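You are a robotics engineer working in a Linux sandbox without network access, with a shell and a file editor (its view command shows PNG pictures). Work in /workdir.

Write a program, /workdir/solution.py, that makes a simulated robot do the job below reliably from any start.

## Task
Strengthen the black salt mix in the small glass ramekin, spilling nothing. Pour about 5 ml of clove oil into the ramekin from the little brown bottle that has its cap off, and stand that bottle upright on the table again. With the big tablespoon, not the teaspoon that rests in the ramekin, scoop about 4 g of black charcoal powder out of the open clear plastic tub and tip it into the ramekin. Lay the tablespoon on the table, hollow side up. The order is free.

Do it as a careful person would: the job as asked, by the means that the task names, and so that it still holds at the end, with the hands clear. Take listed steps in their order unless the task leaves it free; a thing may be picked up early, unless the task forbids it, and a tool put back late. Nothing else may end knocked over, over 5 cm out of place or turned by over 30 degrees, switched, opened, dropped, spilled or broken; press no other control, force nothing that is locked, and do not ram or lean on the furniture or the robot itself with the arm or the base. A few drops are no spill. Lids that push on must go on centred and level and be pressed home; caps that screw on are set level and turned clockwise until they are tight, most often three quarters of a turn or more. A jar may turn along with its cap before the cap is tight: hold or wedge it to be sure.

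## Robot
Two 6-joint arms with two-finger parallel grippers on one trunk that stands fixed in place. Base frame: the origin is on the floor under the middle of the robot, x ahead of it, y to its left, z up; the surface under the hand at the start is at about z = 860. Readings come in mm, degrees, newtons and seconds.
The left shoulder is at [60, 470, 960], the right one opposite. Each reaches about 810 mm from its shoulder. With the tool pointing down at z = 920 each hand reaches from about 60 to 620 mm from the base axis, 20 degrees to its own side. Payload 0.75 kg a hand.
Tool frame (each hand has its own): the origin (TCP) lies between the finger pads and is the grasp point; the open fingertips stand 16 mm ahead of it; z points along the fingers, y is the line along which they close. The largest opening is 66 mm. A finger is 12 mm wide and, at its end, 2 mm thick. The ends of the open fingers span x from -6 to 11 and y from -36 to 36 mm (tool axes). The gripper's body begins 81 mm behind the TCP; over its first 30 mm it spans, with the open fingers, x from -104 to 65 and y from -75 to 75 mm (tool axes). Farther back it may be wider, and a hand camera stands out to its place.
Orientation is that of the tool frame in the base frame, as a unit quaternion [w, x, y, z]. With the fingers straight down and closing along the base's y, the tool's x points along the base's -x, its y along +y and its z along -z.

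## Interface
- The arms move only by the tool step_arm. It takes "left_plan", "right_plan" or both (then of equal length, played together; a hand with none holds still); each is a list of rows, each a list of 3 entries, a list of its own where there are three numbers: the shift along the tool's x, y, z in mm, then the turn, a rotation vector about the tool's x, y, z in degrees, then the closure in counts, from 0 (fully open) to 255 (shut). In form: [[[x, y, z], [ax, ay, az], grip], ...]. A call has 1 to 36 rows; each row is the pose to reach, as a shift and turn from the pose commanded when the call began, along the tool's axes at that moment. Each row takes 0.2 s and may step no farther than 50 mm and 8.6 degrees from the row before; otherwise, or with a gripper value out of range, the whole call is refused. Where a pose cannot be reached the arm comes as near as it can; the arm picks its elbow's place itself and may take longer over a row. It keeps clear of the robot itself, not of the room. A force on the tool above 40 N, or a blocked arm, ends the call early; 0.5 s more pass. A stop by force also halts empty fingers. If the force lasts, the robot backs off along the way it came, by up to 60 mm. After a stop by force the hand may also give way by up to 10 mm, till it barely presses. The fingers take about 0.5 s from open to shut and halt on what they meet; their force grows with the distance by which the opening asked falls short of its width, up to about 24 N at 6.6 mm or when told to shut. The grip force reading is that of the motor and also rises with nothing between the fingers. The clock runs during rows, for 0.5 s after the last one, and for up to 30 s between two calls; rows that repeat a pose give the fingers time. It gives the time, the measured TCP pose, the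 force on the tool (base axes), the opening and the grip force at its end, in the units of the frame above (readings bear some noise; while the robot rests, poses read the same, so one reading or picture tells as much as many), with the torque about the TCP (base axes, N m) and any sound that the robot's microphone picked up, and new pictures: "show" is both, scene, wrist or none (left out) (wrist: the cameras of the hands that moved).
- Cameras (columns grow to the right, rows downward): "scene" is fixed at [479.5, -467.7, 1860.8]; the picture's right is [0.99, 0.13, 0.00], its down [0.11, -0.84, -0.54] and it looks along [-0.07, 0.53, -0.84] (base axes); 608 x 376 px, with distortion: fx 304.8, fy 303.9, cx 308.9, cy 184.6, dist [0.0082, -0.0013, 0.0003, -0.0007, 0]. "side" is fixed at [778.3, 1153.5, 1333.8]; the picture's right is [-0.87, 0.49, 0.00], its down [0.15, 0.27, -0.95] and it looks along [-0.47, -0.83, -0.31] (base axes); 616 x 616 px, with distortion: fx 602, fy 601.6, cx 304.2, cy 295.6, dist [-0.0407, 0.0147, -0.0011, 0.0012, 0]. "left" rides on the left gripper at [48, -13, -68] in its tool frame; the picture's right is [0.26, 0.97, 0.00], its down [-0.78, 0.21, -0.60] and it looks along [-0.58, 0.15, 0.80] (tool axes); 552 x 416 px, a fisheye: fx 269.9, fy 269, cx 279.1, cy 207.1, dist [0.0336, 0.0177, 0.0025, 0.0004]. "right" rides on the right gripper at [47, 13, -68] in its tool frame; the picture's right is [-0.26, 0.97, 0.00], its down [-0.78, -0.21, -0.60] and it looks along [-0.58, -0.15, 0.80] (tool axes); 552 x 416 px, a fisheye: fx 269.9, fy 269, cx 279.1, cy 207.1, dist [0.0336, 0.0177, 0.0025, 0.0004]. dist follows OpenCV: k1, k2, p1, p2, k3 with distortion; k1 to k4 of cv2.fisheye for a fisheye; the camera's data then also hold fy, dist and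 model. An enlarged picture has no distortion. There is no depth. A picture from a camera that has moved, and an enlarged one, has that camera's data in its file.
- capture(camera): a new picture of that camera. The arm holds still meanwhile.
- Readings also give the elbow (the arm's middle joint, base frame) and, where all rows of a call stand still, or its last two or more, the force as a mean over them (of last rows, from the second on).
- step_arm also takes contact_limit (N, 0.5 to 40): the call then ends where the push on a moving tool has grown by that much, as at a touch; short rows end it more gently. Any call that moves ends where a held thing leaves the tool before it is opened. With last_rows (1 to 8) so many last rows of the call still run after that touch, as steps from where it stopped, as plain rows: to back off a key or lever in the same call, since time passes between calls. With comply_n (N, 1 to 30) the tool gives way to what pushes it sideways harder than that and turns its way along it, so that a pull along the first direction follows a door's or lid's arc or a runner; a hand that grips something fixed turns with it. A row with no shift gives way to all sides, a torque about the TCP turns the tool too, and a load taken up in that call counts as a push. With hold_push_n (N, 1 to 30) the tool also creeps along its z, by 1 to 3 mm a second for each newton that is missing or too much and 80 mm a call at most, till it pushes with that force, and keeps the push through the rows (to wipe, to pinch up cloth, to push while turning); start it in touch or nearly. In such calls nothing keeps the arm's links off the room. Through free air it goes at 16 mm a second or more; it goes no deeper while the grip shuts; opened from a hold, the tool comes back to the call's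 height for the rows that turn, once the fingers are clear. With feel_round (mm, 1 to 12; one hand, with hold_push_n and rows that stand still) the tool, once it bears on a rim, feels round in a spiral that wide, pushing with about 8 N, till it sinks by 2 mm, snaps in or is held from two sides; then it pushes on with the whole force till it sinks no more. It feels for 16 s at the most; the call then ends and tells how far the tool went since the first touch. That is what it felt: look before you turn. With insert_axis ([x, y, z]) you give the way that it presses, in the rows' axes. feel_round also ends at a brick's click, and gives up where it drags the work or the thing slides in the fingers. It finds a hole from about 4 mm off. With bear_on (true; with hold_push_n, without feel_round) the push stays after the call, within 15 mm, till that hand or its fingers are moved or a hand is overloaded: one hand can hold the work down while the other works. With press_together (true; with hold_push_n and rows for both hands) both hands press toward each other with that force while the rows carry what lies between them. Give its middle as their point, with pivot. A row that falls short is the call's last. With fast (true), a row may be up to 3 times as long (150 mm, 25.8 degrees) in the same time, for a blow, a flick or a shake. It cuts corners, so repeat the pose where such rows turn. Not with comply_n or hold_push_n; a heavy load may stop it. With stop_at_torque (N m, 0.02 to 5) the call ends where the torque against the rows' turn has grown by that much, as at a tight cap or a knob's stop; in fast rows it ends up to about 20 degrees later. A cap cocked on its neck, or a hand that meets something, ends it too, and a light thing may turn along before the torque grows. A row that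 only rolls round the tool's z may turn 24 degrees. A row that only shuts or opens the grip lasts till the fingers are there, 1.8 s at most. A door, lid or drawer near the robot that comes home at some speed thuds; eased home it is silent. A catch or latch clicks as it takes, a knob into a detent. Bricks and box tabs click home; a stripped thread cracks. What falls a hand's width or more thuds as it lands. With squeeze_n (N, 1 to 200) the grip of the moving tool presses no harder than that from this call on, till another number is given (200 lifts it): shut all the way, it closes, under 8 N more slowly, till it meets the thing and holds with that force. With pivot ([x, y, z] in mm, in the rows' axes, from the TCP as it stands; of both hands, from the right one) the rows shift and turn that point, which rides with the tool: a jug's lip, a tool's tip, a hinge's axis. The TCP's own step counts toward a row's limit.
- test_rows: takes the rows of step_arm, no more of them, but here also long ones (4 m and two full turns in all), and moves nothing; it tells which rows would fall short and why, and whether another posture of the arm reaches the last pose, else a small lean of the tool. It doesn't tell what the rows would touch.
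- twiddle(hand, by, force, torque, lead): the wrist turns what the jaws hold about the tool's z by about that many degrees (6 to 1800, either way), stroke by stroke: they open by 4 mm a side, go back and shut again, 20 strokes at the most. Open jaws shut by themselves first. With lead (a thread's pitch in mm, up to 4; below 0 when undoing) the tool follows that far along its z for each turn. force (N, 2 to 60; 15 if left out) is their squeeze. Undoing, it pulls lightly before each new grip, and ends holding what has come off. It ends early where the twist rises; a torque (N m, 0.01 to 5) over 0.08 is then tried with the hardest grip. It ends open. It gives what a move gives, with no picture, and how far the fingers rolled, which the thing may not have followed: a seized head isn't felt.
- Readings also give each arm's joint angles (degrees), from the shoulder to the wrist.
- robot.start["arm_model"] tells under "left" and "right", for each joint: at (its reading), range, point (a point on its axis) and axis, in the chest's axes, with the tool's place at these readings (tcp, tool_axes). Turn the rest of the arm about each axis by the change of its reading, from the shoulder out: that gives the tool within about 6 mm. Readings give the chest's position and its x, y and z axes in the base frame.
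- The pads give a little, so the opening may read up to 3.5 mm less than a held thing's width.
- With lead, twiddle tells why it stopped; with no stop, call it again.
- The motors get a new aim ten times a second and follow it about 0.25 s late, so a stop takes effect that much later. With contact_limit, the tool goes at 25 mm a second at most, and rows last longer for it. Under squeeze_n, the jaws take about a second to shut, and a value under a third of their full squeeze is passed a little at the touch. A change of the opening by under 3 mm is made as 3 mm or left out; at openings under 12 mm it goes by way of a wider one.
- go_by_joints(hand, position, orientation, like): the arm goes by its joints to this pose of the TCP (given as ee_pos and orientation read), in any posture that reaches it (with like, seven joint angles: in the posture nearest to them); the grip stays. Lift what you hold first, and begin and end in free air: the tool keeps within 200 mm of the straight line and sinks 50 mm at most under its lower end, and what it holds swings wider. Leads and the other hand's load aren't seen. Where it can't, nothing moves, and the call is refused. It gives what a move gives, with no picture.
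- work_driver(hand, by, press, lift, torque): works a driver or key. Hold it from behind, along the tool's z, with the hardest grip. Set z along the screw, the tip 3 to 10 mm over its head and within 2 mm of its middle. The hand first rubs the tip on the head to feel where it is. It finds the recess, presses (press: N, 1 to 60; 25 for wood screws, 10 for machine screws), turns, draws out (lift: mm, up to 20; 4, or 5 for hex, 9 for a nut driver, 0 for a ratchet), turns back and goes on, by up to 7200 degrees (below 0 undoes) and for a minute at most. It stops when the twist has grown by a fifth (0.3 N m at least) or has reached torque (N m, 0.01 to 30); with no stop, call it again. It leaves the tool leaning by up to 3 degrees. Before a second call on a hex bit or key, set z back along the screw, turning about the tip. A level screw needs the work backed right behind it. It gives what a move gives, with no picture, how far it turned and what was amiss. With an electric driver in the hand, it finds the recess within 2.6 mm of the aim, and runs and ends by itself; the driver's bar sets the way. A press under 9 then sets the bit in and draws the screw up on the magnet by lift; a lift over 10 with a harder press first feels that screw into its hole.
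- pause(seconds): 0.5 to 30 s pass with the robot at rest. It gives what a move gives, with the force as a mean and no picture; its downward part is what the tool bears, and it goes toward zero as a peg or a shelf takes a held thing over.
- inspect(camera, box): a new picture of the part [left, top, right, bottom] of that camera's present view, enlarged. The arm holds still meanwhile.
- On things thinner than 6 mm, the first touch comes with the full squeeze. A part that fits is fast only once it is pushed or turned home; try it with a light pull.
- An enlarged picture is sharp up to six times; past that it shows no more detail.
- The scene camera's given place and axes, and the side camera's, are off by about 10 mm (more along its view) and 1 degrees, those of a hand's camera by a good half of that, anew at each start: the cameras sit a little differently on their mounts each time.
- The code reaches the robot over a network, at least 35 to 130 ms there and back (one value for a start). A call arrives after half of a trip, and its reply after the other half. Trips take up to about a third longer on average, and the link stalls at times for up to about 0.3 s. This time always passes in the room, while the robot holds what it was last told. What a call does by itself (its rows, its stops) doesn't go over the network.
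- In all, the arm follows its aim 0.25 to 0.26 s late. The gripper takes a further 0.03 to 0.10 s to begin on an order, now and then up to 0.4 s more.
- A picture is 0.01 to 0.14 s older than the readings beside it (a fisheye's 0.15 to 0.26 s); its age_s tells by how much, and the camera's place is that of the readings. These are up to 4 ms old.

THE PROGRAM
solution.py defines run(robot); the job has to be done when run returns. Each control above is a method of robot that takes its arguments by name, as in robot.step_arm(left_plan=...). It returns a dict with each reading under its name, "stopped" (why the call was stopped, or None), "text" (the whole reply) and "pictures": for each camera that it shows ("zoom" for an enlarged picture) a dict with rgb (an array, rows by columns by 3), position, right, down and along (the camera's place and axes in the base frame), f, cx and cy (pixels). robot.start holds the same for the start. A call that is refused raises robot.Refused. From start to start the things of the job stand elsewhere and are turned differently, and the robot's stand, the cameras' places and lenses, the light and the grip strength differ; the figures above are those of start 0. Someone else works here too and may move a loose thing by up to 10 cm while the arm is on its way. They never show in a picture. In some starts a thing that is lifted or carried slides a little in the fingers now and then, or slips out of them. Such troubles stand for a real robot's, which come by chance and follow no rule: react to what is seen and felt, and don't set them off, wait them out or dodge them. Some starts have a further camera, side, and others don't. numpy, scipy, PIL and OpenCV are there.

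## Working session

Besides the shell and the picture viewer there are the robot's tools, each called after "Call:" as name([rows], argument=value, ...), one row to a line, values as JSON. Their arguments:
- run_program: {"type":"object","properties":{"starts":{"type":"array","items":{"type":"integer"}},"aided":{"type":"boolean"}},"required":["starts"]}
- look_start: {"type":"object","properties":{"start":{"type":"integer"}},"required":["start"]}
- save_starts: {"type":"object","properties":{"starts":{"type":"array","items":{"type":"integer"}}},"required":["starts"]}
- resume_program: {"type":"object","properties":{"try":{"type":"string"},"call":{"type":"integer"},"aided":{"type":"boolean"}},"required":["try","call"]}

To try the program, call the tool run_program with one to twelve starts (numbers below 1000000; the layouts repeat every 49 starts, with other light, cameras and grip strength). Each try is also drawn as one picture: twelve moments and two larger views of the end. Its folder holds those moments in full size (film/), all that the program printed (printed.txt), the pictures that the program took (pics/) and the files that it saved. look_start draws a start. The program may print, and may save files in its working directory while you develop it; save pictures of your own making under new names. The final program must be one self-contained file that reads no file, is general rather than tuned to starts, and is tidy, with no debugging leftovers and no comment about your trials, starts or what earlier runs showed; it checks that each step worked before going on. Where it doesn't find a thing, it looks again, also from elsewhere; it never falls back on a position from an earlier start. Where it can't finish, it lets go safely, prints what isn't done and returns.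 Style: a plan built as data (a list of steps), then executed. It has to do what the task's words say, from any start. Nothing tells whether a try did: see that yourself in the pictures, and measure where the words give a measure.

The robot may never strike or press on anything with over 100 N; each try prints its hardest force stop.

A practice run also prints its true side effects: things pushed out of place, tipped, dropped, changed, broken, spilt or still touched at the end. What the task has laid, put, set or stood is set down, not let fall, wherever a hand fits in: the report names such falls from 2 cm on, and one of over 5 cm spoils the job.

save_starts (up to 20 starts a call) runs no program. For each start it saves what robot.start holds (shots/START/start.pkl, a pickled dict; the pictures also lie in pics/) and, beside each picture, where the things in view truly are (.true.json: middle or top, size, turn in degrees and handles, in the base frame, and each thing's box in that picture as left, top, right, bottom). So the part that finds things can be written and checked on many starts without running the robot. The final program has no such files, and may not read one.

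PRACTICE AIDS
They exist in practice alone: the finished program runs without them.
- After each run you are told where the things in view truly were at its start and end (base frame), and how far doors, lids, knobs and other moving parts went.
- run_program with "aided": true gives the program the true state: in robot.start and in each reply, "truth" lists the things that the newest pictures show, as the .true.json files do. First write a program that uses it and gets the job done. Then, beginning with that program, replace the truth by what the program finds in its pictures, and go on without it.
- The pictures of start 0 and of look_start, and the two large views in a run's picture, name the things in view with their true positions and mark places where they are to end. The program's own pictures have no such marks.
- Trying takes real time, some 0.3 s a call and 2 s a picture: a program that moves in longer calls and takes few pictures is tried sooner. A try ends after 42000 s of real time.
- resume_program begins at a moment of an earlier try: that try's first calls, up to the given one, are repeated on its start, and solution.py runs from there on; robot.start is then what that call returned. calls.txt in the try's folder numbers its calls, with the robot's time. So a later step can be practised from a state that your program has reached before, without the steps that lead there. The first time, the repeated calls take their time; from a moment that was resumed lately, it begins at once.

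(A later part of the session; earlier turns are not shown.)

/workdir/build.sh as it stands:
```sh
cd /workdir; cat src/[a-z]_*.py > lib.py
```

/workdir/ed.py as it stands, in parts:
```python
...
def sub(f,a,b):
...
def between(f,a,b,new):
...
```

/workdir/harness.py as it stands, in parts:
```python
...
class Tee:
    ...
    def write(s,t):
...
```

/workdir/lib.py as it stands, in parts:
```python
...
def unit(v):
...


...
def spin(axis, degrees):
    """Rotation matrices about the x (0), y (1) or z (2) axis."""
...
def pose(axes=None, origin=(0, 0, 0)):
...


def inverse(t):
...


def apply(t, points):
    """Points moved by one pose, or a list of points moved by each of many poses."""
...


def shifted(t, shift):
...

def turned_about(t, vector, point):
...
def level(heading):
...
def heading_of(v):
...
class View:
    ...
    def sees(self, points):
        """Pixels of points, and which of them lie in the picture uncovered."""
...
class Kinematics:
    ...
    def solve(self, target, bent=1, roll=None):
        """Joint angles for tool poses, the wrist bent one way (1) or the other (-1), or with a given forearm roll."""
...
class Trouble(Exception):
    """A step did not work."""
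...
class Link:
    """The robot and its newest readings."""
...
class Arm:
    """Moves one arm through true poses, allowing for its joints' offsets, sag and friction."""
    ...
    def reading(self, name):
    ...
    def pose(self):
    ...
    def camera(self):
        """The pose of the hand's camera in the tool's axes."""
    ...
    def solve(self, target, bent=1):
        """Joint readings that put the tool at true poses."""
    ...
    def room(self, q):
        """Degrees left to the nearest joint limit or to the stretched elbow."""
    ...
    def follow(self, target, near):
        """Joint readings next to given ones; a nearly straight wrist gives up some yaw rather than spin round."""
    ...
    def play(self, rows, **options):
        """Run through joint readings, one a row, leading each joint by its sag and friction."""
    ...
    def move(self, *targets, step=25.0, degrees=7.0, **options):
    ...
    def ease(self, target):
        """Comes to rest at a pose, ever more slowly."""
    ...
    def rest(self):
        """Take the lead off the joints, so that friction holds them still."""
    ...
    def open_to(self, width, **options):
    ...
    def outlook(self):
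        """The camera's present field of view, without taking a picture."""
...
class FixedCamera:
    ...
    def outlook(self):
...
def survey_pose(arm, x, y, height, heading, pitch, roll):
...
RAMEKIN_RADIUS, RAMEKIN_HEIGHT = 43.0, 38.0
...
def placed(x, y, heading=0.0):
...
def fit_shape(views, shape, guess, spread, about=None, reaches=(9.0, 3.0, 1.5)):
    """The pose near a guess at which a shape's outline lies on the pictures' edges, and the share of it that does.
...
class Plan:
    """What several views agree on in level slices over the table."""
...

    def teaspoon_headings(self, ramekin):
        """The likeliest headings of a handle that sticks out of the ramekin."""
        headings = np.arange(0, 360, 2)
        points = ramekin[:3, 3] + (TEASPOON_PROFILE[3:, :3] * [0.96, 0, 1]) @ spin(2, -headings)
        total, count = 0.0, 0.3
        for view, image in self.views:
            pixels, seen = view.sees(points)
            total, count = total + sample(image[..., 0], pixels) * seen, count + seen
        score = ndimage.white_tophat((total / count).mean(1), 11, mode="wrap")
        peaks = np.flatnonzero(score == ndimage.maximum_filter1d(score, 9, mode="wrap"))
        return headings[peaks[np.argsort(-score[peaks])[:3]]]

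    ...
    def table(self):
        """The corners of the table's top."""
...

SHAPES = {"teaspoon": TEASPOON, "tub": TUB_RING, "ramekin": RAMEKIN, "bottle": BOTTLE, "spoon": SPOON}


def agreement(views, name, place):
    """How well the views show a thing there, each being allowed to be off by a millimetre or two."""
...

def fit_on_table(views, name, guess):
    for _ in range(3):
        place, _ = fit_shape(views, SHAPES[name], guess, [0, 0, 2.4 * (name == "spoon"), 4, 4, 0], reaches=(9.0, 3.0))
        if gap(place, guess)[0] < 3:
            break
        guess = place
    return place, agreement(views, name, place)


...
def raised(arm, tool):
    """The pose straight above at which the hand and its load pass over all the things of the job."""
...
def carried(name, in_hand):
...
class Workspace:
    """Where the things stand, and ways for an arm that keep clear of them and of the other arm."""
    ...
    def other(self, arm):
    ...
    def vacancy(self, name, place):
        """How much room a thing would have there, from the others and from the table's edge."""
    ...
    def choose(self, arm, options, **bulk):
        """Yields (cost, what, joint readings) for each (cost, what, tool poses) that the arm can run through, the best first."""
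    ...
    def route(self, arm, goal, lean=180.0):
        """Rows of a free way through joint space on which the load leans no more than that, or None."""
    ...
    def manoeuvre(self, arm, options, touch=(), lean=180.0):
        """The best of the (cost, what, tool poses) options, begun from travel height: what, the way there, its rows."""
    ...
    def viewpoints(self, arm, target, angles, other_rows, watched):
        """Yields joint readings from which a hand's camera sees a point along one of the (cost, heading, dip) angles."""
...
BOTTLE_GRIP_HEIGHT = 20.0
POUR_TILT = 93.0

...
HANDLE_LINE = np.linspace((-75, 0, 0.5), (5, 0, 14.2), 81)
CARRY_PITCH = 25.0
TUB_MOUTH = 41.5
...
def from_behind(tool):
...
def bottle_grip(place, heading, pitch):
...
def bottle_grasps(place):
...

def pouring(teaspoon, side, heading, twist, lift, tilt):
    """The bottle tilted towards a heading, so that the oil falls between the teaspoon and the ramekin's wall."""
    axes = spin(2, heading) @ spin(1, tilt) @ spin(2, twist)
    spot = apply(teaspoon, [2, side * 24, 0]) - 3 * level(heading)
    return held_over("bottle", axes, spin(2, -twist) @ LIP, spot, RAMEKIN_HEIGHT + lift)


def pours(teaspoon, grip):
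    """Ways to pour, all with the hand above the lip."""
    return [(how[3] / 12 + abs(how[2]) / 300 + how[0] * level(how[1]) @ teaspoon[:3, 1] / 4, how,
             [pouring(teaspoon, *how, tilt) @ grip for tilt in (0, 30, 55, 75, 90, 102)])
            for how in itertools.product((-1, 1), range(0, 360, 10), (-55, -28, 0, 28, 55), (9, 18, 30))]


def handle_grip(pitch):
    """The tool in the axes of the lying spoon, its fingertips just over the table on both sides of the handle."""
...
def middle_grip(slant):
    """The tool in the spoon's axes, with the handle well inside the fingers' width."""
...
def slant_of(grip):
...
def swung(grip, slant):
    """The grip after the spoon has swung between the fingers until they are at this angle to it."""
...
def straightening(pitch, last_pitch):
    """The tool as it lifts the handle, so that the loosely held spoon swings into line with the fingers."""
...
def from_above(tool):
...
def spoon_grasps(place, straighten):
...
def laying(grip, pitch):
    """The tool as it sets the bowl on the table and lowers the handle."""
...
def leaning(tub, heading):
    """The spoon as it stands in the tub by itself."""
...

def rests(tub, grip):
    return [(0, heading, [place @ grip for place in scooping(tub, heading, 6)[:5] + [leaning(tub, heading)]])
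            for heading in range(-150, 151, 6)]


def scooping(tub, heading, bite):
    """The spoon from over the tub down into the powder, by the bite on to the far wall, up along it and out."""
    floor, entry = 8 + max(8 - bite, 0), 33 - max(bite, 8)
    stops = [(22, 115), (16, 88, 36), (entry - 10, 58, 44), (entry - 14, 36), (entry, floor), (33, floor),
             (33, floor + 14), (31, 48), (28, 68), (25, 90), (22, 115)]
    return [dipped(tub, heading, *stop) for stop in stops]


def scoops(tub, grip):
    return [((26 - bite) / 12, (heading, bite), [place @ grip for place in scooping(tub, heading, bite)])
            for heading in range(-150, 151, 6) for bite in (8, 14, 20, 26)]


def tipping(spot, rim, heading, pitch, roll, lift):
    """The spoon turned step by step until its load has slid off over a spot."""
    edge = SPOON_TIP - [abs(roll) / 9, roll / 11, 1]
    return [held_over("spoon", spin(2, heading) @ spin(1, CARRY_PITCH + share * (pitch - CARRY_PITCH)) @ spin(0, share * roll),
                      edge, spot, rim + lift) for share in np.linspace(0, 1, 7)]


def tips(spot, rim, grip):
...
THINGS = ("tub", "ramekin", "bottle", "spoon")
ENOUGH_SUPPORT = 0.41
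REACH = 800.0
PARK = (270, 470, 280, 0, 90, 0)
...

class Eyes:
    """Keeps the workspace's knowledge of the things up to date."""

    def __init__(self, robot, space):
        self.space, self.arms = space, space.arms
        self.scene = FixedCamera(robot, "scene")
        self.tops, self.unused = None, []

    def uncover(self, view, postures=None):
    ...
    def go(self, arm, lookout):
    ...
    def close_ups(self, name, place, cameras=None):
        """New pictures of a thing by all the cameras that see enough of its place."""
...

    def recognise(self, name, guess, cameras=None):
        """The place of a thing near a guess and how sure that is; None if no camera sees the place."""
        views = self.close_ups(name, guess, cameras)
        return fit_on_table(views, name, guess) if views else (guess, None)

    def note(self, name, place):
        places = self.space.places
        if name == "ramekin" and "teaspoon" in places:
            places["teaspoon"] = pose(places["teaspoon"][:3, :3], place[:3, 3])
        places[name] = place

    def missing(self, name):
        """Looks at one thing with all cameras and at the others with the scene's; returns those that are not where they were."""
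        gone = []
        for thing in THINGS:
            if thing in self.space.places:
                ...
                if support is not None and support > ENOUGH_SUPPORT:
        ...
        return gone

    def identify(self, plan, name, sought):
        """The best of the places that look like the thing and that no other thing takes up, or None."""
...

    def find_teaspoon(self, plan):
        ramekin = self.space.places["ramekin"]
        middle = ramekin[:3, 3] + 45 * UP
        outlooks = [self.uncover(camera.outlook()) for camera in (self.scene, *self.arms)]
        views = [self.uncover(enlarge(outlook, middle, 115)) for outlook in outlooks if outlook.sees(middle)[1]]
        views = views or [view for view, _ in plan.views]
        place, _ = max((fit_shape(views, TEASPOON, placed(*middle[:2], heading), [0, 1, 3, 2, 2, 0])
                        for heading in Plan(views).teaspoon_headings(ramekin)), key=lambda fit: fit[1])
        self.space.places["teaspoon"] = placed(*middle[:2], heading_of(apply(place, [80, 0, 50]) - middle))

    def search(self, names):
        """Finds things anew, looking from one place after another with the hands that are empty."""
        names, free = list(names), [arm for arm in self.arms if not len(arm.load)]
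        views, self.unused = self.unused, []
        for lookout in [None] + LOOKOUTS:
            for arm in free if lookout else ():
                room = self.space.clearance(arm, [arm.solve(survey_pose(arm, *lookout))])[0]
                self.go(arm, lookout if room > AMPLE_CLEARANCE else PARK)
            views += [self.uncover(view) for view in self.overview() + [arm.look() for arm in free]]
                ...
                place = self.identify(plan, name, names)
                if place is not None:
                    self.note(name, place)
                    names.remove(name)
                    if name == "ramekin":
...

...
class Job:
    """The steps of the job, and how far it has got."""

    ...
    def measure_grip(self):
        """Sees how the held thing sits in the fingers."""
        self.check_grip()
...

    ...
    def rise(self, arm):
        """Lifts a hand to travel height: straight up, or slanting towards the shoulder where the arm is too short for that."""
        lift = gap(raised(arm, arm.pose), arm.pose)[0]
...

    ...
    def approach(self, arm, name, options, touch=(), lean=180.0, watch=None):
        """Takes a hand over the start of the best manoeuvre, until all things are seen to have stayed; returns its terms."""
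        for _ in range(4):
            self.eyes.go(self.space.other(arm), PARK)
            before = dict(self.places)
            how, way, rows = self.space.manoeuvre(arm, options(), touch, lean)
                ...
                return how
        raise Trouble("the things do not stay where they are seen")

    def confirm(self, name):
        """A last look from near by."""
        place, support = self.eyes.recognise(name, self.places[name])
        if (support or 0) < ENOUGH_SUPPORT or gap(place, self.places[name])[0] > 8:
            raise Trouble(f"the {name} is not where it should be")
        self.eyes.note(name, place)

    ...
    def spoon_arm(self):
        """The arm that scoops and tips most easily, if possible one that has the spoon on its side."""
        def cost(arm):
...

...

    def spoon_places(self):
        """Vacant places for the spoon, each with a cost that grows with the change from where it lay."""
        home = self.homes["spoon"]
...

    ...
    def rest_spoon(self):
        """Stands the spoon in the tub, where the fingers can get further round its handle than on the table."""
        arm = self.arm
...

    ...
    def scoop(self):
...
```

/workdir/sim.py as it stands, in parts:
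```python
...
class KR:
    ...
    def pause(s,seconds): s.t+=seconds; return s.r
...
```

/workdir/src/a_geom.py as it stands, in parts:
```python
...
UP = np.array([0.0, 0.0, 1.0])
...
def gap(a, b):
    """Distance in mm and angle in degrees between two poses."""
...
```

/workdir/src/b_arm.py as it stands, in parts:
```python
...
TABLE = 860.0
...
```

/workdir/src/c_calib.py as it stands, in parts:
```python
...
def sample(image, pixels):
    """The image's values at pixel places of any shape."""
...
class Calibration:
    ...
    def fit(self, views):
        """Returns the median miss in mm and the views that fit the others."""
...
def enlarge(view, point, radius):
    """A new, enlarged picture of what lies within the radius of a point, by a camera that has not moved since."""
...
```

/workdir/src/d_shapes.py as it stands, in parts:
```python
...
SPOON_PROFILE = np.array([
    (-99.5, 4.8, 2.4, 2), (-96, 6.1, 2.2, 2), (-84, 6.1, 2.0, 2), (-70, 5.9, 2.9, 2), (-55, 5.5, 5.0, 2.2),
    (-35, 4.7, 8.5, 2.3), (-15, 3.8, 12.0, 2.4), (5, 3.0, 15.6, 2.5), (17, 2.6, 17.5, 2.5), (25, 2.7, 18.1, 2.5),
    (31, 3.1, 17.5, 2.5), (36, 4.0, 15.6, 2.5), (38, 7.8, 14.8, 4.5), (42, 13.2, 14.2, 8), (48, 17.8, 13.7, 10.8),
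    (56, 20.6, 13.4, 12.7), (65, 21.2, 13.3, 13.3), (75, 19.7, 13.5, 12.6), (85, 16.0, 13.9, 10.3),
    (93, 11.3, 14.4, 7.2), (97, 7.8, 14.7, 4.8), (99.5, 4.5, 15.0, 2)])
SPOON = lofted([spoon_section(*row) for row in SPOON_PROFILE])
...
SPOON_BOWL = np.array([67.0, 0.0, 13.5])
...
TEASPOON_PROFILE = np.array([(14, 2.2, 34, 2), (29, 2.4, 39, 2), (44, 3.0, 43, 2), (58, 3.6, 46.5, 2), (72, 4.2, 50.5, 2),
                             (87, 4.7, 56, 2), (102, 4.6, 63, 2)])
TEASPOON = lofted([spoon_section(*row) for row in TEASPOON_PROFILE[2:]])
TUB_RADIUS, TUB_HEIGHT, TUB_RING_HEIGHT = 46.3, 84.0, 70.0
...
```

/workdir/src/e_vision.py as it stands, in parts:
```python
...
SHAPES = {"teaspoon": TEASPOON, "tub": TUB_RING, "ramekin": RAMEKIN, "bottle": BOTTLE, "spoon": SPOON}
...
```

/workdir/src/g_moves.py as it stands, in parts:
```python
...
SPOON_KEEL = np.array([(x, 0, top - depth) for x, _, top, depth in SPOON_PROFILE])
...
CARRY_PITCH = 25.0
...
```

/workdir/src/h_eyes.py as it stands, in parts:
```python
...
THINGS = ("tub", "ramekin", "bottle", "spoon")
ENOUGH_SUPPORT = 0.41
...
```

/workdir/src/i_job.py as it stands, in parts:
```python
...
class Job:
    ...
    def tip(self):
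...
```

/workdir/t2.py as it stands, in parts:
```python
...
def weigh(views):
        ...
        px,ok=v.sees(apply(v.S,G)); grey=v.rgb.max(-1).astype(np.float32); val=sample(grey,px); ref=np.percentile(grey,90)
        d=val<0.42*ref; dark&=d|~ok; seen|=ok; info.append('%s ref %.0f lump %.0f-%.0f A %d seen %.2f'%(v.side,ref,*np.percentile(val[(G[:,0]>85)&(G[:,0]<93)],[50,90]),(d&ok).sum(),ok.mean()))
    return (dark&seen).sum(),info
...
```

```bash
cd /workdir; export OMP_NUM_THREADS=1; sed -i "s/v.side,ref/getattr(v,'side','?'),ref/; s/0.42\*ref/0.46*ref/" t2.py; python t2.py | cut -c1-150 | grep -v w02
```

```text
022_start0/w01 689 4.5 left ref 242 lump 42-50 A 789 seen 1.00 | scene ref 243 lump 68-84 A 892 seen 1.00
022_start10/w01 855 6.2 left ref 223 lump 42-55 A 878 seen 0.99 | scene ref 248 lump 68-72 A 1184 seen 1.00
022_start17/w01 720 4.8 left ref 255 lump 71-79 A 947 seen 1.00 | scene ref 255 lump 71-80 A 732 seen 1.00
022_start2/w01 780 5.4 left ref 248 lump 45-57 A 744 seen 0.92 | scene ref 224 lump 40-49 A 1047 seen 1.00
022_start22/w01 588 3.5 left ref 217 lump 46-54 A 767 seen 1.00 | scene ref 226 lump 81-98 A 648 seen 1.00
022_start30/w01 626 3.9 left ref 245 lump 52-66 A 694 seen 1.00 | scene ref 235 lump 59-63 A 722 seen 1.00
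022_start4/w01 782 5.4 left ref 214 lump 59-65 A 782 seen 1.00
022_start6/w01 708 4.7 left ref 254 lump 61-65 A 708 seen 1.00 | scene ref 232 lump 60-63 A 1652 seen 1.00
021_start30/w06 382 1.8 ? ref 255 lump 66-71 A 481 seen 1.00 | ? ref 235 lump 57-62 A 446 seen 1.00
021_start30/w08 412 2.1 ? ref 235 lump 55-68 A 460 seen 1.00 | ? ref 248 lump 49-65 A 601 seen 1.00
021_start30/w10 376 1.8 ? ref 245 lump 57-67 A 523 seen 1.00 | ? ref 235 lump 60-162 A 436 seen 1.00
021_start22/w06 809 5.7 ? ref 230 lump 63-67 A 1028 seen 1.00 | ? ref 225 lump 62-70 A 886 seen 1.00
021_start22/w08 557 3.2 ? ref 225 lump 64-78 A 702 seen 1.00 | ? ref 226 lump 54-71 A 758 seen 1.00
021_start25/w06 616 3.8 ? ref 206 lump 60-67 A 1017 seen 1.00 | ? ref 239 lump 65-71 A 731 seen 1.00
021_start6/w06 624 3.9 ? ref 255 lump 58-65 A 624 seen 1.00 | ? ref 234 lump 58-66 A 1632 seen 1.00
021_start6/w08 466 2.5 ? ref 234 lump 57-65 A 1636 seen 1.00 | ? ref 255 lump 66-129 A 466 seen 1.00
021_start6/w10 90 0.2 ? ref 252 lump 206-255 A 353 seen 1.00 | ? ref 231 lump 111-225 A 295 seen 1.00
021_start17/w06 268 1.1 ? ref 255 lump 107-180 A 358 seen 1.00 | ? ref 255 lump 84-152 A 420 seen 1.00
021_start17/w08 23 0.0 ? ref 255 lump 131-234 A 80 seen 1.00 | ? ref 255 lump 94-224 A 246 seen 1.00
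021_start17/w10 130 0.4 ? ref 255 lump 115-126 A 365 seen 1.00 | ? ref 255 lump 87-208 A 352 seen 1.00
```

```bash
cd /workdir; export OMP_NUM_THREADS=1; cat ed.py; cp -r src /tmp/src_022
cat > t.py <<'E'
from ed import *
# ---- vision
between(e,'    def teaspoon_headings','        total, count = 0.0, 0.3','''    def handle_headings(self, middle, line):
        """The likeliest headings of a handle that sticks out of a vessel along a line, which is given for heading 0."""
        headings = np.arange(0, 360, 2)
        points = middle + line @ spin(2, -headings)
''')
s=open(e).read(); s=s[:s.index('def fit_on_table')]+'''def on_table(place):
    return place[2, 3] < TABLE + 10


def fit_thing(views, name, guess):
    spread = [0, 0, 2.4 * (name == "spoon"), 4, 4, 0] if on_table(guess) else [6, 3, 3, 4, 3, 3]
    for _ in range(3):
        place, _ = fit_shape(views, SHAPES[name], guess, spread, reaches=(9.0, 3.0))
        if gap(place, guess)[0] < 3:
            break
        guess = place
    return place, agreement(views, name, place)


def grams_on(spoon, views):
    """The weight of the powder in a spoon, from how much of its bowl is dark in all views, beginning at the tip."""
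    grid = np.dstack(np.meshgrid(np.arange(98.5, 45, -1), np.arange(-20, 21), SPOON_BOWL[2]))
    dark = np.abs(grid[..., 1]) < np.interp(grid[..., 0], *SPOON_PROFILE[:, :2].T) - 2
    widths, shown = dark.sum(0), np.zeros_like(dark)
    for view in views:
        if unit(apply(inverse(spoon), view.pose[:3, 3]) - SPOON_BOWL)[2] > 0.25:
            pixels, seen = view.sees(apply(spoon, grid))
            grey = view.rgb.max(-1).astype(np.float32)
            dark &= (sample(grey, pixels) < 0.46 * np.percentile(grey, 90)) | ~seen
            shown |= seen
    if shown[:, :35].mean() < 0.8:
        return None
    heap = np.cumprod((dark.sum(0) > 0.2 * widths) | (grid[0, :, 0] > 91))
    return 4.0 * (dark.sum(0) @ heap / AREA_OF_4_GRAMS) ** 1.5
'''
s=s.replace('"spoon": SPOON}\n','"spoon": SPOON}\nAREA_OF_4_GRAMS = 730.0\n'); open(e,'w').write(s)
# ---- moves
sub(g,'POUR_TILT = 93.0','POUR_TILT = 93.7')
between(g,'def rests','def scooping','''def tub_grasps(place):
    return [((slant - SLANT) / 30, slant, from_above(place @ middle_grip(slant))) for slant in (SLANT, 10, 35, 60, 85)]


''')
sub(g,'CARRY_PITCH = 25.0','SLANT, CARRY_PITCH = -10.0, 25.0')
between(g,'def scoops','def tipping','''def scoops(tub, grip):
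    return [((27 - bite) / 12, (heading, bite), [place @ grip for place in scooping(tub, heading, bite)])
            for heading in range(-150, 151, 6) for bite in (9, 15, 21, 27)]


def rests(tub, grip):
    """Ways to stand the spoon in the tub so that it can be taken again for a scoop."""
    return [(cost, how[0], [place @ grip for place in scooping(tub, how[0], 6)[:5]] + tools[::-1])
            for cost, how, tools in scoops(tub, middle_grip(SLANT))]


''')
# ---- eyes
s=open(h).read().replace('fit_on_table','fit_thing'); open(h,'w').write(s)
sub(h,'ENOUGH_SUPPORT = 0.41','ENOUGH_SUPPORT, SOME_SUPPORT = 0.41, 0.3')
between(h,'    def recognise','    def note(','''    def zooms(self, middle, radius, cameras=None):
        outlooks = [self.uncover(camera.outlook()) for camera in cameras or [self.scene, *self.arms]]
        return [self.uncover(enlarge(outlook, middle, radius)) for outlook in outlooks if outlook.sees(middle)[1]]

''')
between(h,'    def missing','    def identify','''    def stayed(self, name, cameras=None):
        """Whether a thing is still about where it was, which is then noted more exactly; None if no camera sees its place."""
        guess = self.space.places[name]
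        views = self.close_ups(name, guess, cameras)
        if not views:
            return None
        place, support = fit_thing(views, name, guess)
        if support > ENOUGH_SUPPORT:
            self.note(name, place)
        return support > (ENOUGH_SUPPORT if max(gap(place, guess)) > 5 else SOME_SUPPORT)

    def missing(self, name):
        """Looks at one thing with all cameras and at the others with the scene's; returns those that are not where they were."""
        return [thing for thing in THINGS
                if thing in self.space.places and self.stayed(thing, None if thing == name else [self.scene]) is False]

''')
between(h,'    def find_teaspoon','    def search','''    def find_teaspoon(self, plan):
        middle = self.space.places["ramekin"][:3, 3]
        views = self.zooms(middle + 45 * UP, 115) or [view for view, _ in plan.views]
        headings = Plan(views).handle_headings(middle, TEASPOON_PROFILE[3:, :3] * [0.96, 0, 1])
        place, _ = max((fit_shape(views, TEASPOON, placed(*middle[:2], heading), [0, 1, 3, 2, 2, 0]) for heading in headings),
                       key=lambda fit: fit[1])
        self.space.places["teaspoon"] = placed(*middle[:2], heading_of(apply(place, [80, 0, 50]) - middle))

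    def spoon_in_tub(self):
        """The pose of the tablespoon if it stands in the tub, or None."""
        tub = self.space.places["tub"]
        views = self.zooms(apply(tub, [0, 0, TUB_HEIGHT]), 130)
        headings = Plan(views).handle_headings(tub[:3, 3], apply(leaning(np.eye(4), 0), SPOON_KEEL[2:7])) if views else ()
        place, support = max((fit_thing(views, "spoon", leaning(tub, heading)) for heading in headings),
                             key=lambda fit: fit[1], default=(None, 0))
        return place if support > SOME_SUPPORT else None

''')
sub(h,'''                if place is not None:
                    self.note(name, place)
                    names''','''                if place is None and name == "spoon" and "tub" in self.space.places:
                    place = self.spoon_in_tub()
                if place is not None:
                    self.note(name, place)
                    names''')
E
python t.py; sed -n 1,60p src/c_calib.py
```

```text
import os
g='src/g_moves.py'; j='src/i_job.py'; p='src/f_plan.py'; h='src/h_eyes.py'; z='src/z_run.py'; e='src/e_vision.py'; b='src/b_arm.py'; d='src/d_shapes.py'; c='src/c_calib.py'; a='src/a_geom.py'
def sub(f,a,b):
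    s=open(f).read(); assert s.count(a)==1,(f,a,s.count(a)); open(f,'w').write(s.replace(a,b))
def between(f,a,b,new):
    s=open(f).read(); i=s.index(a); k=s.index(b,i+1) if b else len(s); open(f,'w').write(s[:i]+new+s[k:])


# ---------------------------------------------------------------- self-calibration on the table's grain

def table_grid(near, far, aside, cell):
    return np.stack(np.meshgrid(np.arange(near, far, cell), np.arange(-aside, aside, cell), [TABLE], indexing="ij"), -1)[:, :, 0]


GRAIN_CELL = 1.5
GRAIN_GRID = table_grid(200, 830, 560, GRAIN_CELL)


def blur(image, sigma):
    return cv2.GaussianBlur(image, (0, 0), sigma)


def sample(image, pixels):
    """The image's values at pixel places of any shape."""
    flat = np.asarray(pixels, np.float32).reshape(-1, 2)
    padded = np.concatenate([flat, np.zeros((-len(flat) % 512, 2), np.float32)]).reshape(-1, 512, 2)
    out = cv2.remap(image, padded, None, cv2.INTER_LINEAR, borderMode=cv2.BORDER_REPLICATE)
    return out.reshape(-1, *image.shape[2:])[:len(flat)].reshape(*np.shape(pixels)[:-1], *image.shape[2:])


def grain(view):
    """The wood's grain in a view, laid flat on the table, and where it shows."""
    pixels = view.pixels(GRAIN_GRID)
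    flat = sample(view.rgb.astype(np.float32), pixels)
    away = GRAIN_GRID - view.pose[:3, 3]
    coarse = (away ** 2).sum(-1) / np.abs(away[..., 2]) / view.focal[0]
    wood = (flat[..., 0] > 0.6 * np.percentile(view.rgb[..., 0], 85)) & (flat[..., 0] - flat[..., 2] > 25)
    wood &= view.inside(pixels, 2) & (coarse < 3.2)
    wood = cv2.erode(wood.astype(np.uint8), np.ones((5, 5))).astype(np.float32)
    shade = (flat[..., 1] + flat[..., 2]) * wood
    fine = (blur(shade, 0.7) / (blur(wood, 0.7) + 1e-3) - blur(shade, 4) / (blur(wood, 4) + 1e-3)) * wood
    return fine / np.sqrt(blur(fine * fine, 8) / (blur(wood, 8) + 1e-3) + 4), wood


def match_grain(first, second, search, half=16):
    """Pairs of table points at which two flattened views show the same grain."""
    covers = [cv2.blur(mask, (2 * half, 2 * half))[half:-half:half, half:-half:half] for _, mask in (first, second)]
    places = half * (1 + np.argwhere((covers[0] > 0.85) & (covers[1] > 0.7)))
    padded, found = np.pad(second[0], search), []
    for i, j in places[::1 + len(places) // 120]:
        score = cv2.matchTemplate(padded[i - half:i + half + 2 * search, j - half:j + half + 2 * search],
                                  first[0][i - half:i + half, j - half:j + half], cv2.TM_CCORR_NORMED)
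        _, best, _, (x, y) = cv2.minMaxLoc(score)
        if best < 0.55 or min(x, y) == 0 or max(x, y) == 2 * search:
            continue
        c = score[y - 1:y + 2, x - 1:x + 2].astype(float)
        cross = (c[2, 2] + c[0, 0] - c[2, 0] - c[0, 2]) / 4
        curve = np.array([[c[2, 1] + c[0, 1] - 2 * best, cross], [cross, c[1, 2] + c[1, 0] - 2 * best]])
        fine = np.clip(np.linalg.pinv(-curve) @ [c[2, 1] - c[0, 1], c[1, 2] - c[1, 0]] / 2, -1, 1)
        found.append([i, j, i + y - search + fine[0], j + x - search + fine[1]])
    if len(found) < 12:
        return None
    found = np.array(found) - 0.5
    _, agree = cv2.findHomography(found[:, :2], found[:, 2:], cv2.RANSAC, 2.0 if search > 8 else 1.0)
    if agree is None or agree.sum() < 12 or agree.mean() < 0.3:
        return None
```

```bash
cd /workdir; export OMP_NUM_THREADS=1; cat > src/i_job.py <<'E'


# ---------------------------------------------------------------- the job

HELD_WIDTHS = {"bottle": (19.0, 30.0), "spoon": (4.0, 14.0)}
HELD_POINTS = {"bottle": (0, 0, BOTTLE_GRIP_HEIGHT), "spoon": (-52, 0, 4)}
LOOSE, FIRM = 1.5, 200
CHARCOAL = 4.0
BITE_PER_GRAM = 3.7


class Job:
    """The steps of the job, and how far it has got."""

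    def __init__(self, robot):
        self.robot, link = robot, Link(robot)
        self.arms = [Arm(link, side) for side in ("right", "left")]
        self.space = Workspace(self.arms)
        self.eyes = Eyes(robot, self.space)
        self.places, self.homes, self.taken = self.space.places, {}, set()
        self.arm, self.held, self.grip, self.width, self.secure = None, None, None, 0.0, False
        self.watched = None
        self.poured, self.tipped, self.spoonful = False, 0.0, 0.0
        self.digs, self.empty_bite, self.spoon_is_full = 0, 6.0, False

    # ------------------------------------------------------------ how things stand

    def unknown(self):
        return [name for name in THINGS if name not in self.places and name != self.held]

    def can_take(self, *needed):
        return self.held is None and all(name in self.places for name in needed)

    def slack(self):
        """By how many grams the charcoal may be off; it grows with each dig, so that digging comes to an end."""
        return min(0.45 + 0.1 * self.digs, 1.2)

    def lacks_charcoal(self):
        return self.tipped < CHARCOAL - self.slack()

    def excess(self):
        return self.tipped + self.spoonful - CHARCOAL

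    def wants_bottle(self):
        return self.can_take("bottle", "ramekin") and (not self.poured or "bottle" in self.taken)

    def wants_spoon(self):
        return self.can_take("spoon", "tub", "ramekin") and (self.lacks_charcoal() or "spoon" in self.taken)

    def is_scooping(self):
        return self.held == "spoon" and self.lacks_charcoal()

    def held_pose(self):
        return self.arm.pose @ inverse(self.grip)

    # ------------------------------------------------------------ parts of steps

    def set_grip(self, place):
        self.grip, self.width = inverse(place) @ self.arm.pose, self.arm.reading("width")
        self.arm.load = carried(self.held, inverse(self.grip))

    def forget_grip(self):
        self.arm.load, self.held, self.secure = (), None, False
        self.spoonful, self.spoon_is_full = 0.0, False

    def has_hold(self):
        low, high = HELD_WIDTHS[self.held]
        return low < self.arm.reading("width") < high

    def check_grip(self):
        if not self.has_hold():
            raise Trouble(f"the {self.held} is not between the fingers")

    def measure_grip(self):
        """Sees how the held thing sits in the fingers."""
        self.check_grip()
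        name, tool, expected = self.held, self.arm.pose, self.held_pose()
        views, fits = self.eyes.close_ups(name, expected), []
        spread = [1, 6, 1, 3, 1, 3] if name == "spoon" else [0, 0, 0, 2, 1, 2]
        for swing in (0, -12, 12, -24, 24) if views else ():
            guess = turned_about(expected, swing * tool[:3, 1], tool[:3, 3])
            place, _ = fit_shape(views, SHAPES[name], guess, spread, tool, (14, 5, 2.5))
            fits.append((agreement(views, name, place) - abs(swing) / 400, place))
            if fits[-1][0] > ENOUGH_SUPPORT:
                break
        support, place = max(fits + [(agreement(views, name, expected) + 0.025, expected)], key=lambda fit: fit[0])
        if support > SOME_SUPPORT:
            self.set_grip(place)
        elif name == "spoon" and abs(self.arm.reading("width") - self.width) > 0.6:
            self.set_grip(tool @ inverse(swung(self.grip, -45)))
            self.spoonful = 0.0
            self.arm.open_to(0, squeeze_n=LOOSE)
            raise Trouble("the spoon has swung round in the fingers")

    def seize(self, arm, name, place):
        arm.open_to(0, squeeze_n=FIRM)
        arm.open_to(0)
        self.arm, self.held = arm, name
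        self.homes.setdefault(name, placed(*place[:2, 3], heading_of(place[:3, 0])))
        self.taken.add(name)
        del self.places[name]
        aside = apply(inverse(arm.pose) @ place, HELD_POINTS[name])[1]
        self.set_grip(shifted(place, -aside * arm.pose[:3, 1]))
        self.check_grip()

    def release(self, place, width):
        self.arm.open_to(width, squeeze_n=FIRM)
        self.places[self.held] = place
        if on_table(place):
            self.taken.remove(self.held)
        self.forget_grip()

    def rise(self, arm):
        """Lifts a hand to travel height: straight up, or slanting towards the shoulder where the arm is too short for that."""
        lift = gap(raised(arm, arm.pose), arm.pose)[0]
        inward = level(heading_of(arm.kin.shoulder - arm.pose[:3, 3]))
        for slant in (0, 0.2, 0.5, 1.0, -0.3) if lift > 3 else ():
            top = shifted(arm.pose, lift * (UP + slant * inward))
            if arm.room(arm.follow(top, arm.joints)) > 0:
                arm.move(top, step=12)
                return arm.rest()

    def watch(self, rows, target, heading):
        """Brings the empty hand's camera to where it sees a manoeuvre from the side, a little ahead and above."""
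        arm = self.space.other(self.arm)
        angles = [(abs(np.cos(np.radians(sight - heading)) + 0.35) / 2 + k / 6, sight, dip)
                  for sight in range(0, 360, 20) for k, dip in enumerate((42, 52, 32, 22))]
        for goal in itertools.islice(self.space.viewpoints(arm, target, angles, rows, rows[-1]), 8):
            if np.abs(goal - arm.joints).max() < 4:
                return
            way = self.space.route(arm, goal)
            if way:
                arm.play(way)
                return arm.rest()

    def approach(self, arm, name, options, touch=(), lean=180.0, watch=None):
        """Takes a hand over the start of the best manoeuvre, until all things are seen to have stayed; returns its terms.

        With watch, the other hand looks on at that height over the named thing.
        """
        for _ in range(4):
            if not watch or name != self.watched:
                self.eyes.go(self.space.other(arm), PARK)
            self.watched, before = None, dict(self.places)
            how, way, rows = self.space.manoeuvre(arm, options(), touch, lean)
            arm.play(way)
            arm.rest()
            if watch:
                self.watch(rows, apply(self.places[name], watch * UP), how[0])
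            gone = self.eyes.missing(name)
            if gone:
                self.eyes.search(gone)
            elif max(gap(before[thing], self.places[thing])[0] for thing in before) < 10:
                self.watched = name
                return how
        raise Trouble("the things do not stay where they are seen")

    def confirm(self, name):
        """A last look from near by."""
        before = self.places[name]
        if self.eyes.stayed(name) is False or gap(before, self.places[name])[0] > 10:
            raise Trouble(f"the {name} is not where it should be")

    def weigh(self):
        spoon = self.held_pose()
        return grams_on(spoon, self.eyes.zooms(apply(spoon, SPOON_BOWL), 55, [self.eyes.scene, self.space.other(self.arm)]))

    def tip_over(self, vessel, rim, spot):
        """Tips the spoon over a vessel; returns the grams that stay in it."""
        arm = self.arm
        how = self.approach(arm, vessel, lambda: tips(spot(), rim, self.grip), lean=12, watch=rim + 25)
        self.measure_grip()
        arm.ease(tipping(spot(), rim, *how)[0] @ self.grip)
        self.confirm(vessel)
        tools = [place @ self.grip for place in tipping(spot(), rim, *how)]
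        arm.move(*tools, step=6, degrees=3.5)
        arm.rest()
        arm.move(*tools[-2::-1], step=12, degrees=7)
        self.rise(arm)
        left = self.weigh() or 0.0
        self.spoon_is_full = False
        return min(left, self.spoonful) if left > 0.7 else 0.0

    def spoon_arm(self):
        """The arm that scoops and tips most easily, if possible one that has the spoon on its side."""
        grip = middle_grip(SLANT)
        ways = scoops(self.places["tub"], grip), tips(self.places["ramekin"][:3, 3], RAMEKIN_HEIGHT, grip)

        def cost(arm):
            bulk = dict(load=carried("spoon", inverse(grip)), touch=("tub", "table"), other_rows=parked(self.space.other(arm)))
            far = np.linalg.norm(self.places.get("spoon", self.homes.get("spoon"))[:3, 3] - arm.kin.shoulder)
            return sum(next(self.space.choose(arm, options, **bulk), [20])[0] for options in ways) + far / 300

        return min(self.arms, key=cost)

    def spoon_places(self):
        """Vacant places for the spoon, each with a cost that grows with the change from where it lay."""
        home = self.homes["spoon"]
        places = [home] + [placed(*where) for where in itertools.product(range(280, 620, 40), range(-480, 481, 40), range(0, 360, 20))]
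        return [(sum(gap(place, home)) / 200, place) for place in places
                if self.space.vacancy("spoon", place) > (15 if place is home else 35)]

    def nearest_arm(self, name):
        return min(self.arms, key=lambda arm: np.linalg.norm(self.places[name][:3, 3] - arm.kin.shoulder))

    def lift_from_tub(self, arm, slant):
        """Takes the spoon that stands in the tub between the open fingers."""
        for _ in range(2):
            if self.eyes.stayed("spoon") is False:
                raise Trouble("the spoon does not stand in the tub")
            arm.ease(self.places["spoon"] @ middle_grip(slant))
        place = self.places["spoon"]
        self.seize(arm, "spoon", place)
        self.secure = slant == SLANT
        arm.move(*[stop @ self.grip for stop in scooping(self.places["tub"], heading_of(place[:3, 0]), 6)[3::-1]], step=7, degrees=3)
        self.rise(arm)
        self.measure_grip()

    # ------------------------------------------------------------ steps

    def survey(self):
        self.eyes.survey()

    def find_things(self):
        self.eyes.search(self.unknown())

    def take_bottle(self):
        arm = self.nearest_arm("bottle")
        arm.open_to(56)
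        heading, pitch = self.approach(arm, "bottle", lambda: bottle_grasps(self.places["bottle"]), ("bottle", "table"))
        arm.ease(from_behind(bottle_grip(self.places["bottle"], heading, pitch))[0])
        self.confirm("bottle")
        arm.ease(bottle_grip(self.places["bottle"], heading, pitch))
        self.seize(arm, "bottle", placed(*self.places["bottle"][:2, 3], heading))
        self.rise(arm)
        self.measure_grip()

    def pour(self):
        """The bottle's tilt sets how much oil stays in it, so a second try adds only what the first one left out."""
        arm = self.arm
        how = self.approach(arm, "ramekin", lambda: pours(self.places["teaspoon"], self.grip), lean=40, watch=45)

        def tilt(*tilts, pace):
            arm.move(*[pouring(self.places["teaspoon"], *how, degrees) @ self.grip for degrees in tilts], step=15, degrees=pace)
            arm.rest()

        try:
            tilt(0, 20, 40, 60, pace=4)
            self.measure_grip()
            self.confirm("ramekin")
            tilt(68, 76, pace=2.5)
            tilt(84, POUR_TILT, pace=0.7)
            self.robot.pause(seconds=3.0)
            self.measure_grip()
            if tilt_of(self.held_pose()) < POUR_TILT - 2:
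                raise Trouble("the bottle has not tilted far enough")
            self.poured = True
            tilt(80, 68, pace=3)
        finally:
            tilt(*[degrees for degrees in (68, 55, 40, 20) if degrees < tilt_of(self.held_pose())], 0, pace=4)
        self.rise(arm)

    def stand_bottle(self):
        arm, home = self.arm, self.homes["bottle"]
        self.measure_grip()

        def options():
            spots = [shifted(home, far * level(way)) for far in (0, 20, 40, 70, 110) for way in range(0, 360, 45 if far else 360)]
            return [(gap(spot, home)[0] / 25 + abs(turned) / 60, place, from_behind(place @ self.grip)[::-1])
                    for spot in spots if self.space.vacancy("bottle", spot) > 15
                    for turned in range(-180, 180, 6) for place in [spot @ pose(spin(2, turned))]]

        place = self.approach(arm, None, options, ("table",), lean=40)
        arm.ease(shifted(place @ self.grip, 20 * UP))
        self.measure_grip()
        arm.ease(shifted(place @ self.grip, -1.5 * UP))
        self.release(placed(*self.held_pose()[:2, 3]), 46)
        arm.move(from_behind(arm.pose)[0], step=10)
        self.rise(arm)
        self.confirm("bottle")

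    def take_spoon(self):
        """Takes the spoon and lets it swing into line with the fingers, unless it lies badly for that."""
        self.park()
        arm, touch = self.spoon_arm(), ("spoon", "table")
        straighten = bool(next(self.space.choose(arm, spoon_grasps(self.places["spoon"], True), touch=touch), [20])[0] < HANDY)
        arm = arm if straighten else self.nearest_arm("spoon")
        arm.open_to(32)
        pitches = self.approach(arm, "spoon", lambda: spoon_grasps(self.places["spoon"], straighten), touch)
        arm.ease(from_above(self.places["spoon"] @ handle_grip(pitches[0]))[0])
        self.confirm("spoon")
        place = self.places["spoon"]
        arm.ease(shifted(place @ handle_grip(pitches[0]), -2.5 * UP))
        self.seize(arm, "spoon", place)
        if straighten:
            arm.open_to(0, squeeze_n=LOOSE)
            arm.move(*[place @ tool for tool in straightening(*pitches)], step=4, degrees=3)
            arm.rest()
            arm.open_to(0, squeeze_n=FIRM)
            self.set_grip(arm.pose @ inverse(swung(handle_grip(pitches[0]), 0)))
        self.rise(arm)
        self.measure_grip()

    def move_spoon(self):
        """Lays the spoon where the scooping hand can take it in line with its fingers."""
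        arm, tools = self.spoon_arm(), np.array(spoon_grasps(np.eye(4), True)[0][2])
        handy = self.space.choose(arm, [(cost, place, place @ tools) for cost, place in self.spoon_places()],
                                  load=(), touch=("spoon", "table"), other_rows=parked(self.space.other(arm)))
        self.lay_spoon([(cost, place) for cost, place, _ in itertools.islice(handy, 300)])

    def regrip_spoon(self):
        """Stands the spoon in the tub, where the fingers can get further round its handle than on the table."""
        arm = self.arm
        heading, _ = self.approach(arm, "tub", lambda: rests(self.places["tub"], self.grip), ("tub", "table"), watch=110)
        self.measure_grip()
        arm.move(*[place @ self.grip for place in scooping(self.places["tub"], heading, 6)[:4]], step=7, degrees=3)
        arm.ease(leaning(self.places["tub"], heading) @ self.grip)
        self.release(self.held_pose(), 30)
        self.lift_from_tub(arm, SLANT)

    def fetch_spoon(self):
        self.park()
        first, touch = self.spoon_arm(), ("spoon",)
        arm = first if next(self.space.choose(first, tub_grasps(self.places["spoon"]), touch=touch), None) else self.space.other(first)
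        arm.open_to(40)
        slant = self.approach(arm, "spoon", lambda: tub_grasps(self.places["spoon"]), touch)
        arm.ease(from_above(self.places["spoon"] @ middle_grip(slant))[1])
        self.lift_from_tub(arm, slant)

    def scoop(self):
        arm = self.arm
        heading, most = self.approach(arm, "tub", lambda: scoops(self.places["tub"], self.grip), ("tub", "table"), 20, 110)
        self.measure_grip()
        bite = self.empty_bite + BITE_PER_GRAM * (CHARCOAL - self.tipped)
        arm.move(*[place @ self.grip for place in scooping(self.places["tub"], heading, min(bite, most))], step=5, degrees=2.5)
        arm.rest()
        self.digs += 1
        self.measure_grip()
        grams = self.weigh()
        if grams is None:
            raise Trouble("no camera sees into the spoon")
        self.spoonful, self.spoon_is_full = grams, bite > most and grams > 0.8
        if bite < most or self.excess() > 0:
            self.empty_bite -= 0.7 * BITE_PER_GRAM * self.excess()

    def put_back(self):
        self.spoonful = self.tip_over("tub", TUB_HEIGHT, lambda: self.places["tub"][:3, 3])

    def tip(self):
        left = self.tip_over("ramekin", RAMEKIN_HEIGHT, lambda: apply(self.places["teaspoon"], [-10, 0, 0]))
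        self.tipped, self.spoonful = self.tipped + self.spoonful - left, left
        if left:
            raise Trouble("some of it stays in the spoon")

    def lay_spoon(self, places=None):
        arm = self.arm
        self.measure_grip()

        def options():
            ways = {pitch: np.array(laying(self.grip, pitch)) for pitch in (42, 54)}
            return [(cost + pitch / 40, (place, pitch), place @ tools) for cost, place in places or self.spoon_places()
                    if self.space.vacancy("spoon", place) > 15 for pitch, tools in ways.items()]

        place, pitch = self.approach(arm, None, options, ("table",))
        tools = [place @ tool for tool in laying(self.grip, pitch)]
        arm.ease(tools[2])
        arm.open_to(0, squeeze_n=2 * LOOSE)
        arm.move(*tools[3:], step=5)
        arm.rest()
        self.release(place, 28)
        self.rise(arm)
        self.confirm("spoon")

    def recover(self):
        """After trouble: sees what is still held, lifts the hands and forgets the places of things that have gone."""
        self.watched = None
        if self.held and not self.has_hold():
            self.forget_grip()
        for arm in self.arms:
            arm.open_to(0 if len(arm.load) else max(arm.reading("width"), 30), squeeze_n=FIRM)
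            self.rise(arm)
        self.park()
        for name in self.eyes.missing(None):
            del self.places[name]

    def park(self):
        for arm in self.arms:
            if not len(arm.load):
                self.eyes.go(arm, PARK)
E
cat > src/z_run.py <<'E'


# ---------------------------------------------------------------- the plan

Step = namedtuple("Step", "name action due")

# The first step that is due is taken next, so after trouble the plan goes on from how things then stand.
PLAN = [
    Step("look the table over", Job.survey, lambda job: job.space.corners is None),
    Step("find the things", Job.find_things, lambda job: job.space.corners is not None and job.unknown()),
    Step("take the open bottle", Job.take_bottle, Job.wants_bottle),
    Step("pour the clove oil", Job.pour, lambda job: job.held == "bottle" and not job.poured),
    Step("stand the bottle on the table", Job.stand_bottle, lambda job: job.held == "bottle"),
    Step("take the tablespoon", Job.take_spoon, lambda job: job.wants_spoon() and on_table(job.places["spoon"])),
    Step("take the tablespoon out of the tub", Job.fetch_spoon, lambda job: job.wants_spoon() and not on_table(job.places["spoon"])),
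    Step("lay the tablespoon more handily", Job.move_spoon, lambda job: job.is_scooping() and abs(slant_of(job.grip)) > 28),
    Step("get a better hold of the tablespoon", Job.regrip_spoon, lambda job: job.is_scooping() and not job.secure),
    Step("scoop the charcoal", Job.scoop, lambda job: job.is_scooping() and job.excess() < -job.slack() and not job.spoon_is_full),
    Step("put back too large a spoonful", Job.put_back, lambda job: job.spoonful and job.excess() > job.slack()),
    Step("tip the charcoal into the ramekin", Job.tip, lambda job: job.spoonful),
    Step("lay the tablespoon on the table", Job.lay_spoon, lambda job: job.held == "spoon"),
]
AIMS = {
    "the clove oil poured": lambda job: job.poured,
    "the bottle standing on the table": lambda job: "bottle" in job.places and "bottle" not in job.taken,
    "the charcoal tipped in": lambda job: not job.lacks_charcoal(),
    "the tablespoon lying on the table": lambda job: "spoon" in job.places and "spoon" not in job.taken,
}
MOST_FAILURES, MOST_TRIES = 6, 14


def attempt(job, name, action):
    try:
        action(job)
    except (Trouble, job.robot.Refused) as trouble:
        print(f"Could not {name}: {trouble}")
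        return False
    return True


def run(robot):
    job, tries, failures = Job(robot), Counter(), Counter()
    while due := [step for step in PLAN if tries[step] < MOST_TRIES and failures[step] < MOST_FAILURES and step.due(job)]:
        step = due[0]
        tries[step] += 1
        if not attempt(job, step.name, step.action):
            failures[step] += 1
            attempt(job, "get clear", Job.recover)
    attempt(job, "clear the hands", Job.park)
    undone = [aim for aim, reached in AIMS.items() if not reached(job)]
    print("Not done: " + "; ".join(undone) if undone else f"Done, with about {job.tipped:.1f} g of charcoal.")
E
cat > t.py <<'E'
from ed import *
sub(g,'def pouring(teaspoon, side, heading, twist, lift, tilt)','def tilt_of(place):\n    return np.degrees(np.arccos(min(place[2, 2], 1.0)))\n\n\ndef pouring(teaspoon, heading, side, twist, lift, tilt)')
sub(g,'how[0] * level(how[1])','how[1] * level(how[0])')
sub(g,'itertools.product((-1, 1), range(0, 360, 10), (-55','itertools.product(range(0, 360, 10), (-1, 1), (-55')
sub(g,'[(cost, how[0], [place','[(cost, how, [place')
sub(j,'CHARCOAL = 4.0\n','HANDY = 3.2\nCHARCOAL = 4.0\n')
sub(h,'class Eyes:','def parked(arm):\n    return arm.solve(survey_pose(arm, *PARK))\n\n\nclass Eyes:')
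E
python t.py; sh build.sh; cat simstubs.py fake.py
```

```text
_vp=Workspace.viewpoints
def vp(w,*a,**k):
    for q in _vp(w,*a,**k):
        if os.environ.get('DBG'): print('vp',q,w.clearance(a[0],[q],margin=100))
        yield q
Workspace.viewpoints=vp
_ch=Workspace.choose
def ch(w,a,o,**k):
    if os.environ.get('DBG'): print('choose',len(o))
    return _ch(w,a,o,**k)
Workspace.choose=ch
"""offline planning checks: layouts from shots/, no robot"""
from dev import *
class FR:
    def __init__(s,st): s.start=st
def layout(i):
    t={}
    for f in glob.glob(f'/workdir/shots/{i}/pics/*.true.json'):
        for th in json.load(open(f))['things']:
            if 'centre' in th: t[th['name']]=th
            elif 'top' in th: t.setdefault(th['name'],th)
    P={n:placed(*t[k]['centre'][:2],t[k]['yaw']*(n=='spoon')) for n,k in NAMES.items()}; P['teaspoon']=placed(*P['ramekin'][:2,3],74)
    tab=t.get('oak table',{}).get('top') or [712,-236]; x,y=tab[:2]
    return P,np.array([(x+84,y-139,100,200),(x+84,y+100,36,145),(x+93,y+820,36,280)],float),np.array([(x-470,y-350),(x+400,y-350),(x+400,y+950),(x-470,y+950)])
def fake(i):
    s=pickle.load(open(f'/workdir/shots/{i}/start.pkl','rb')); robot=FR(s); link=Link(robot); link.reply=dict(s); arms=[Arm(link,k) for k in('right','left')]
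    W=Workspace(arms); W.places,W.clutter,W.corners=layout(i)
    for a in arms: put(a,a.solve(parkp(a)))
    return arms[0],arms[1],W
def put(a,q,w=None):
    a.link.reply[a.side+'_joint angles']=list(q)
    if w is not None: a.link.reply[a.side+'_width']=w
```

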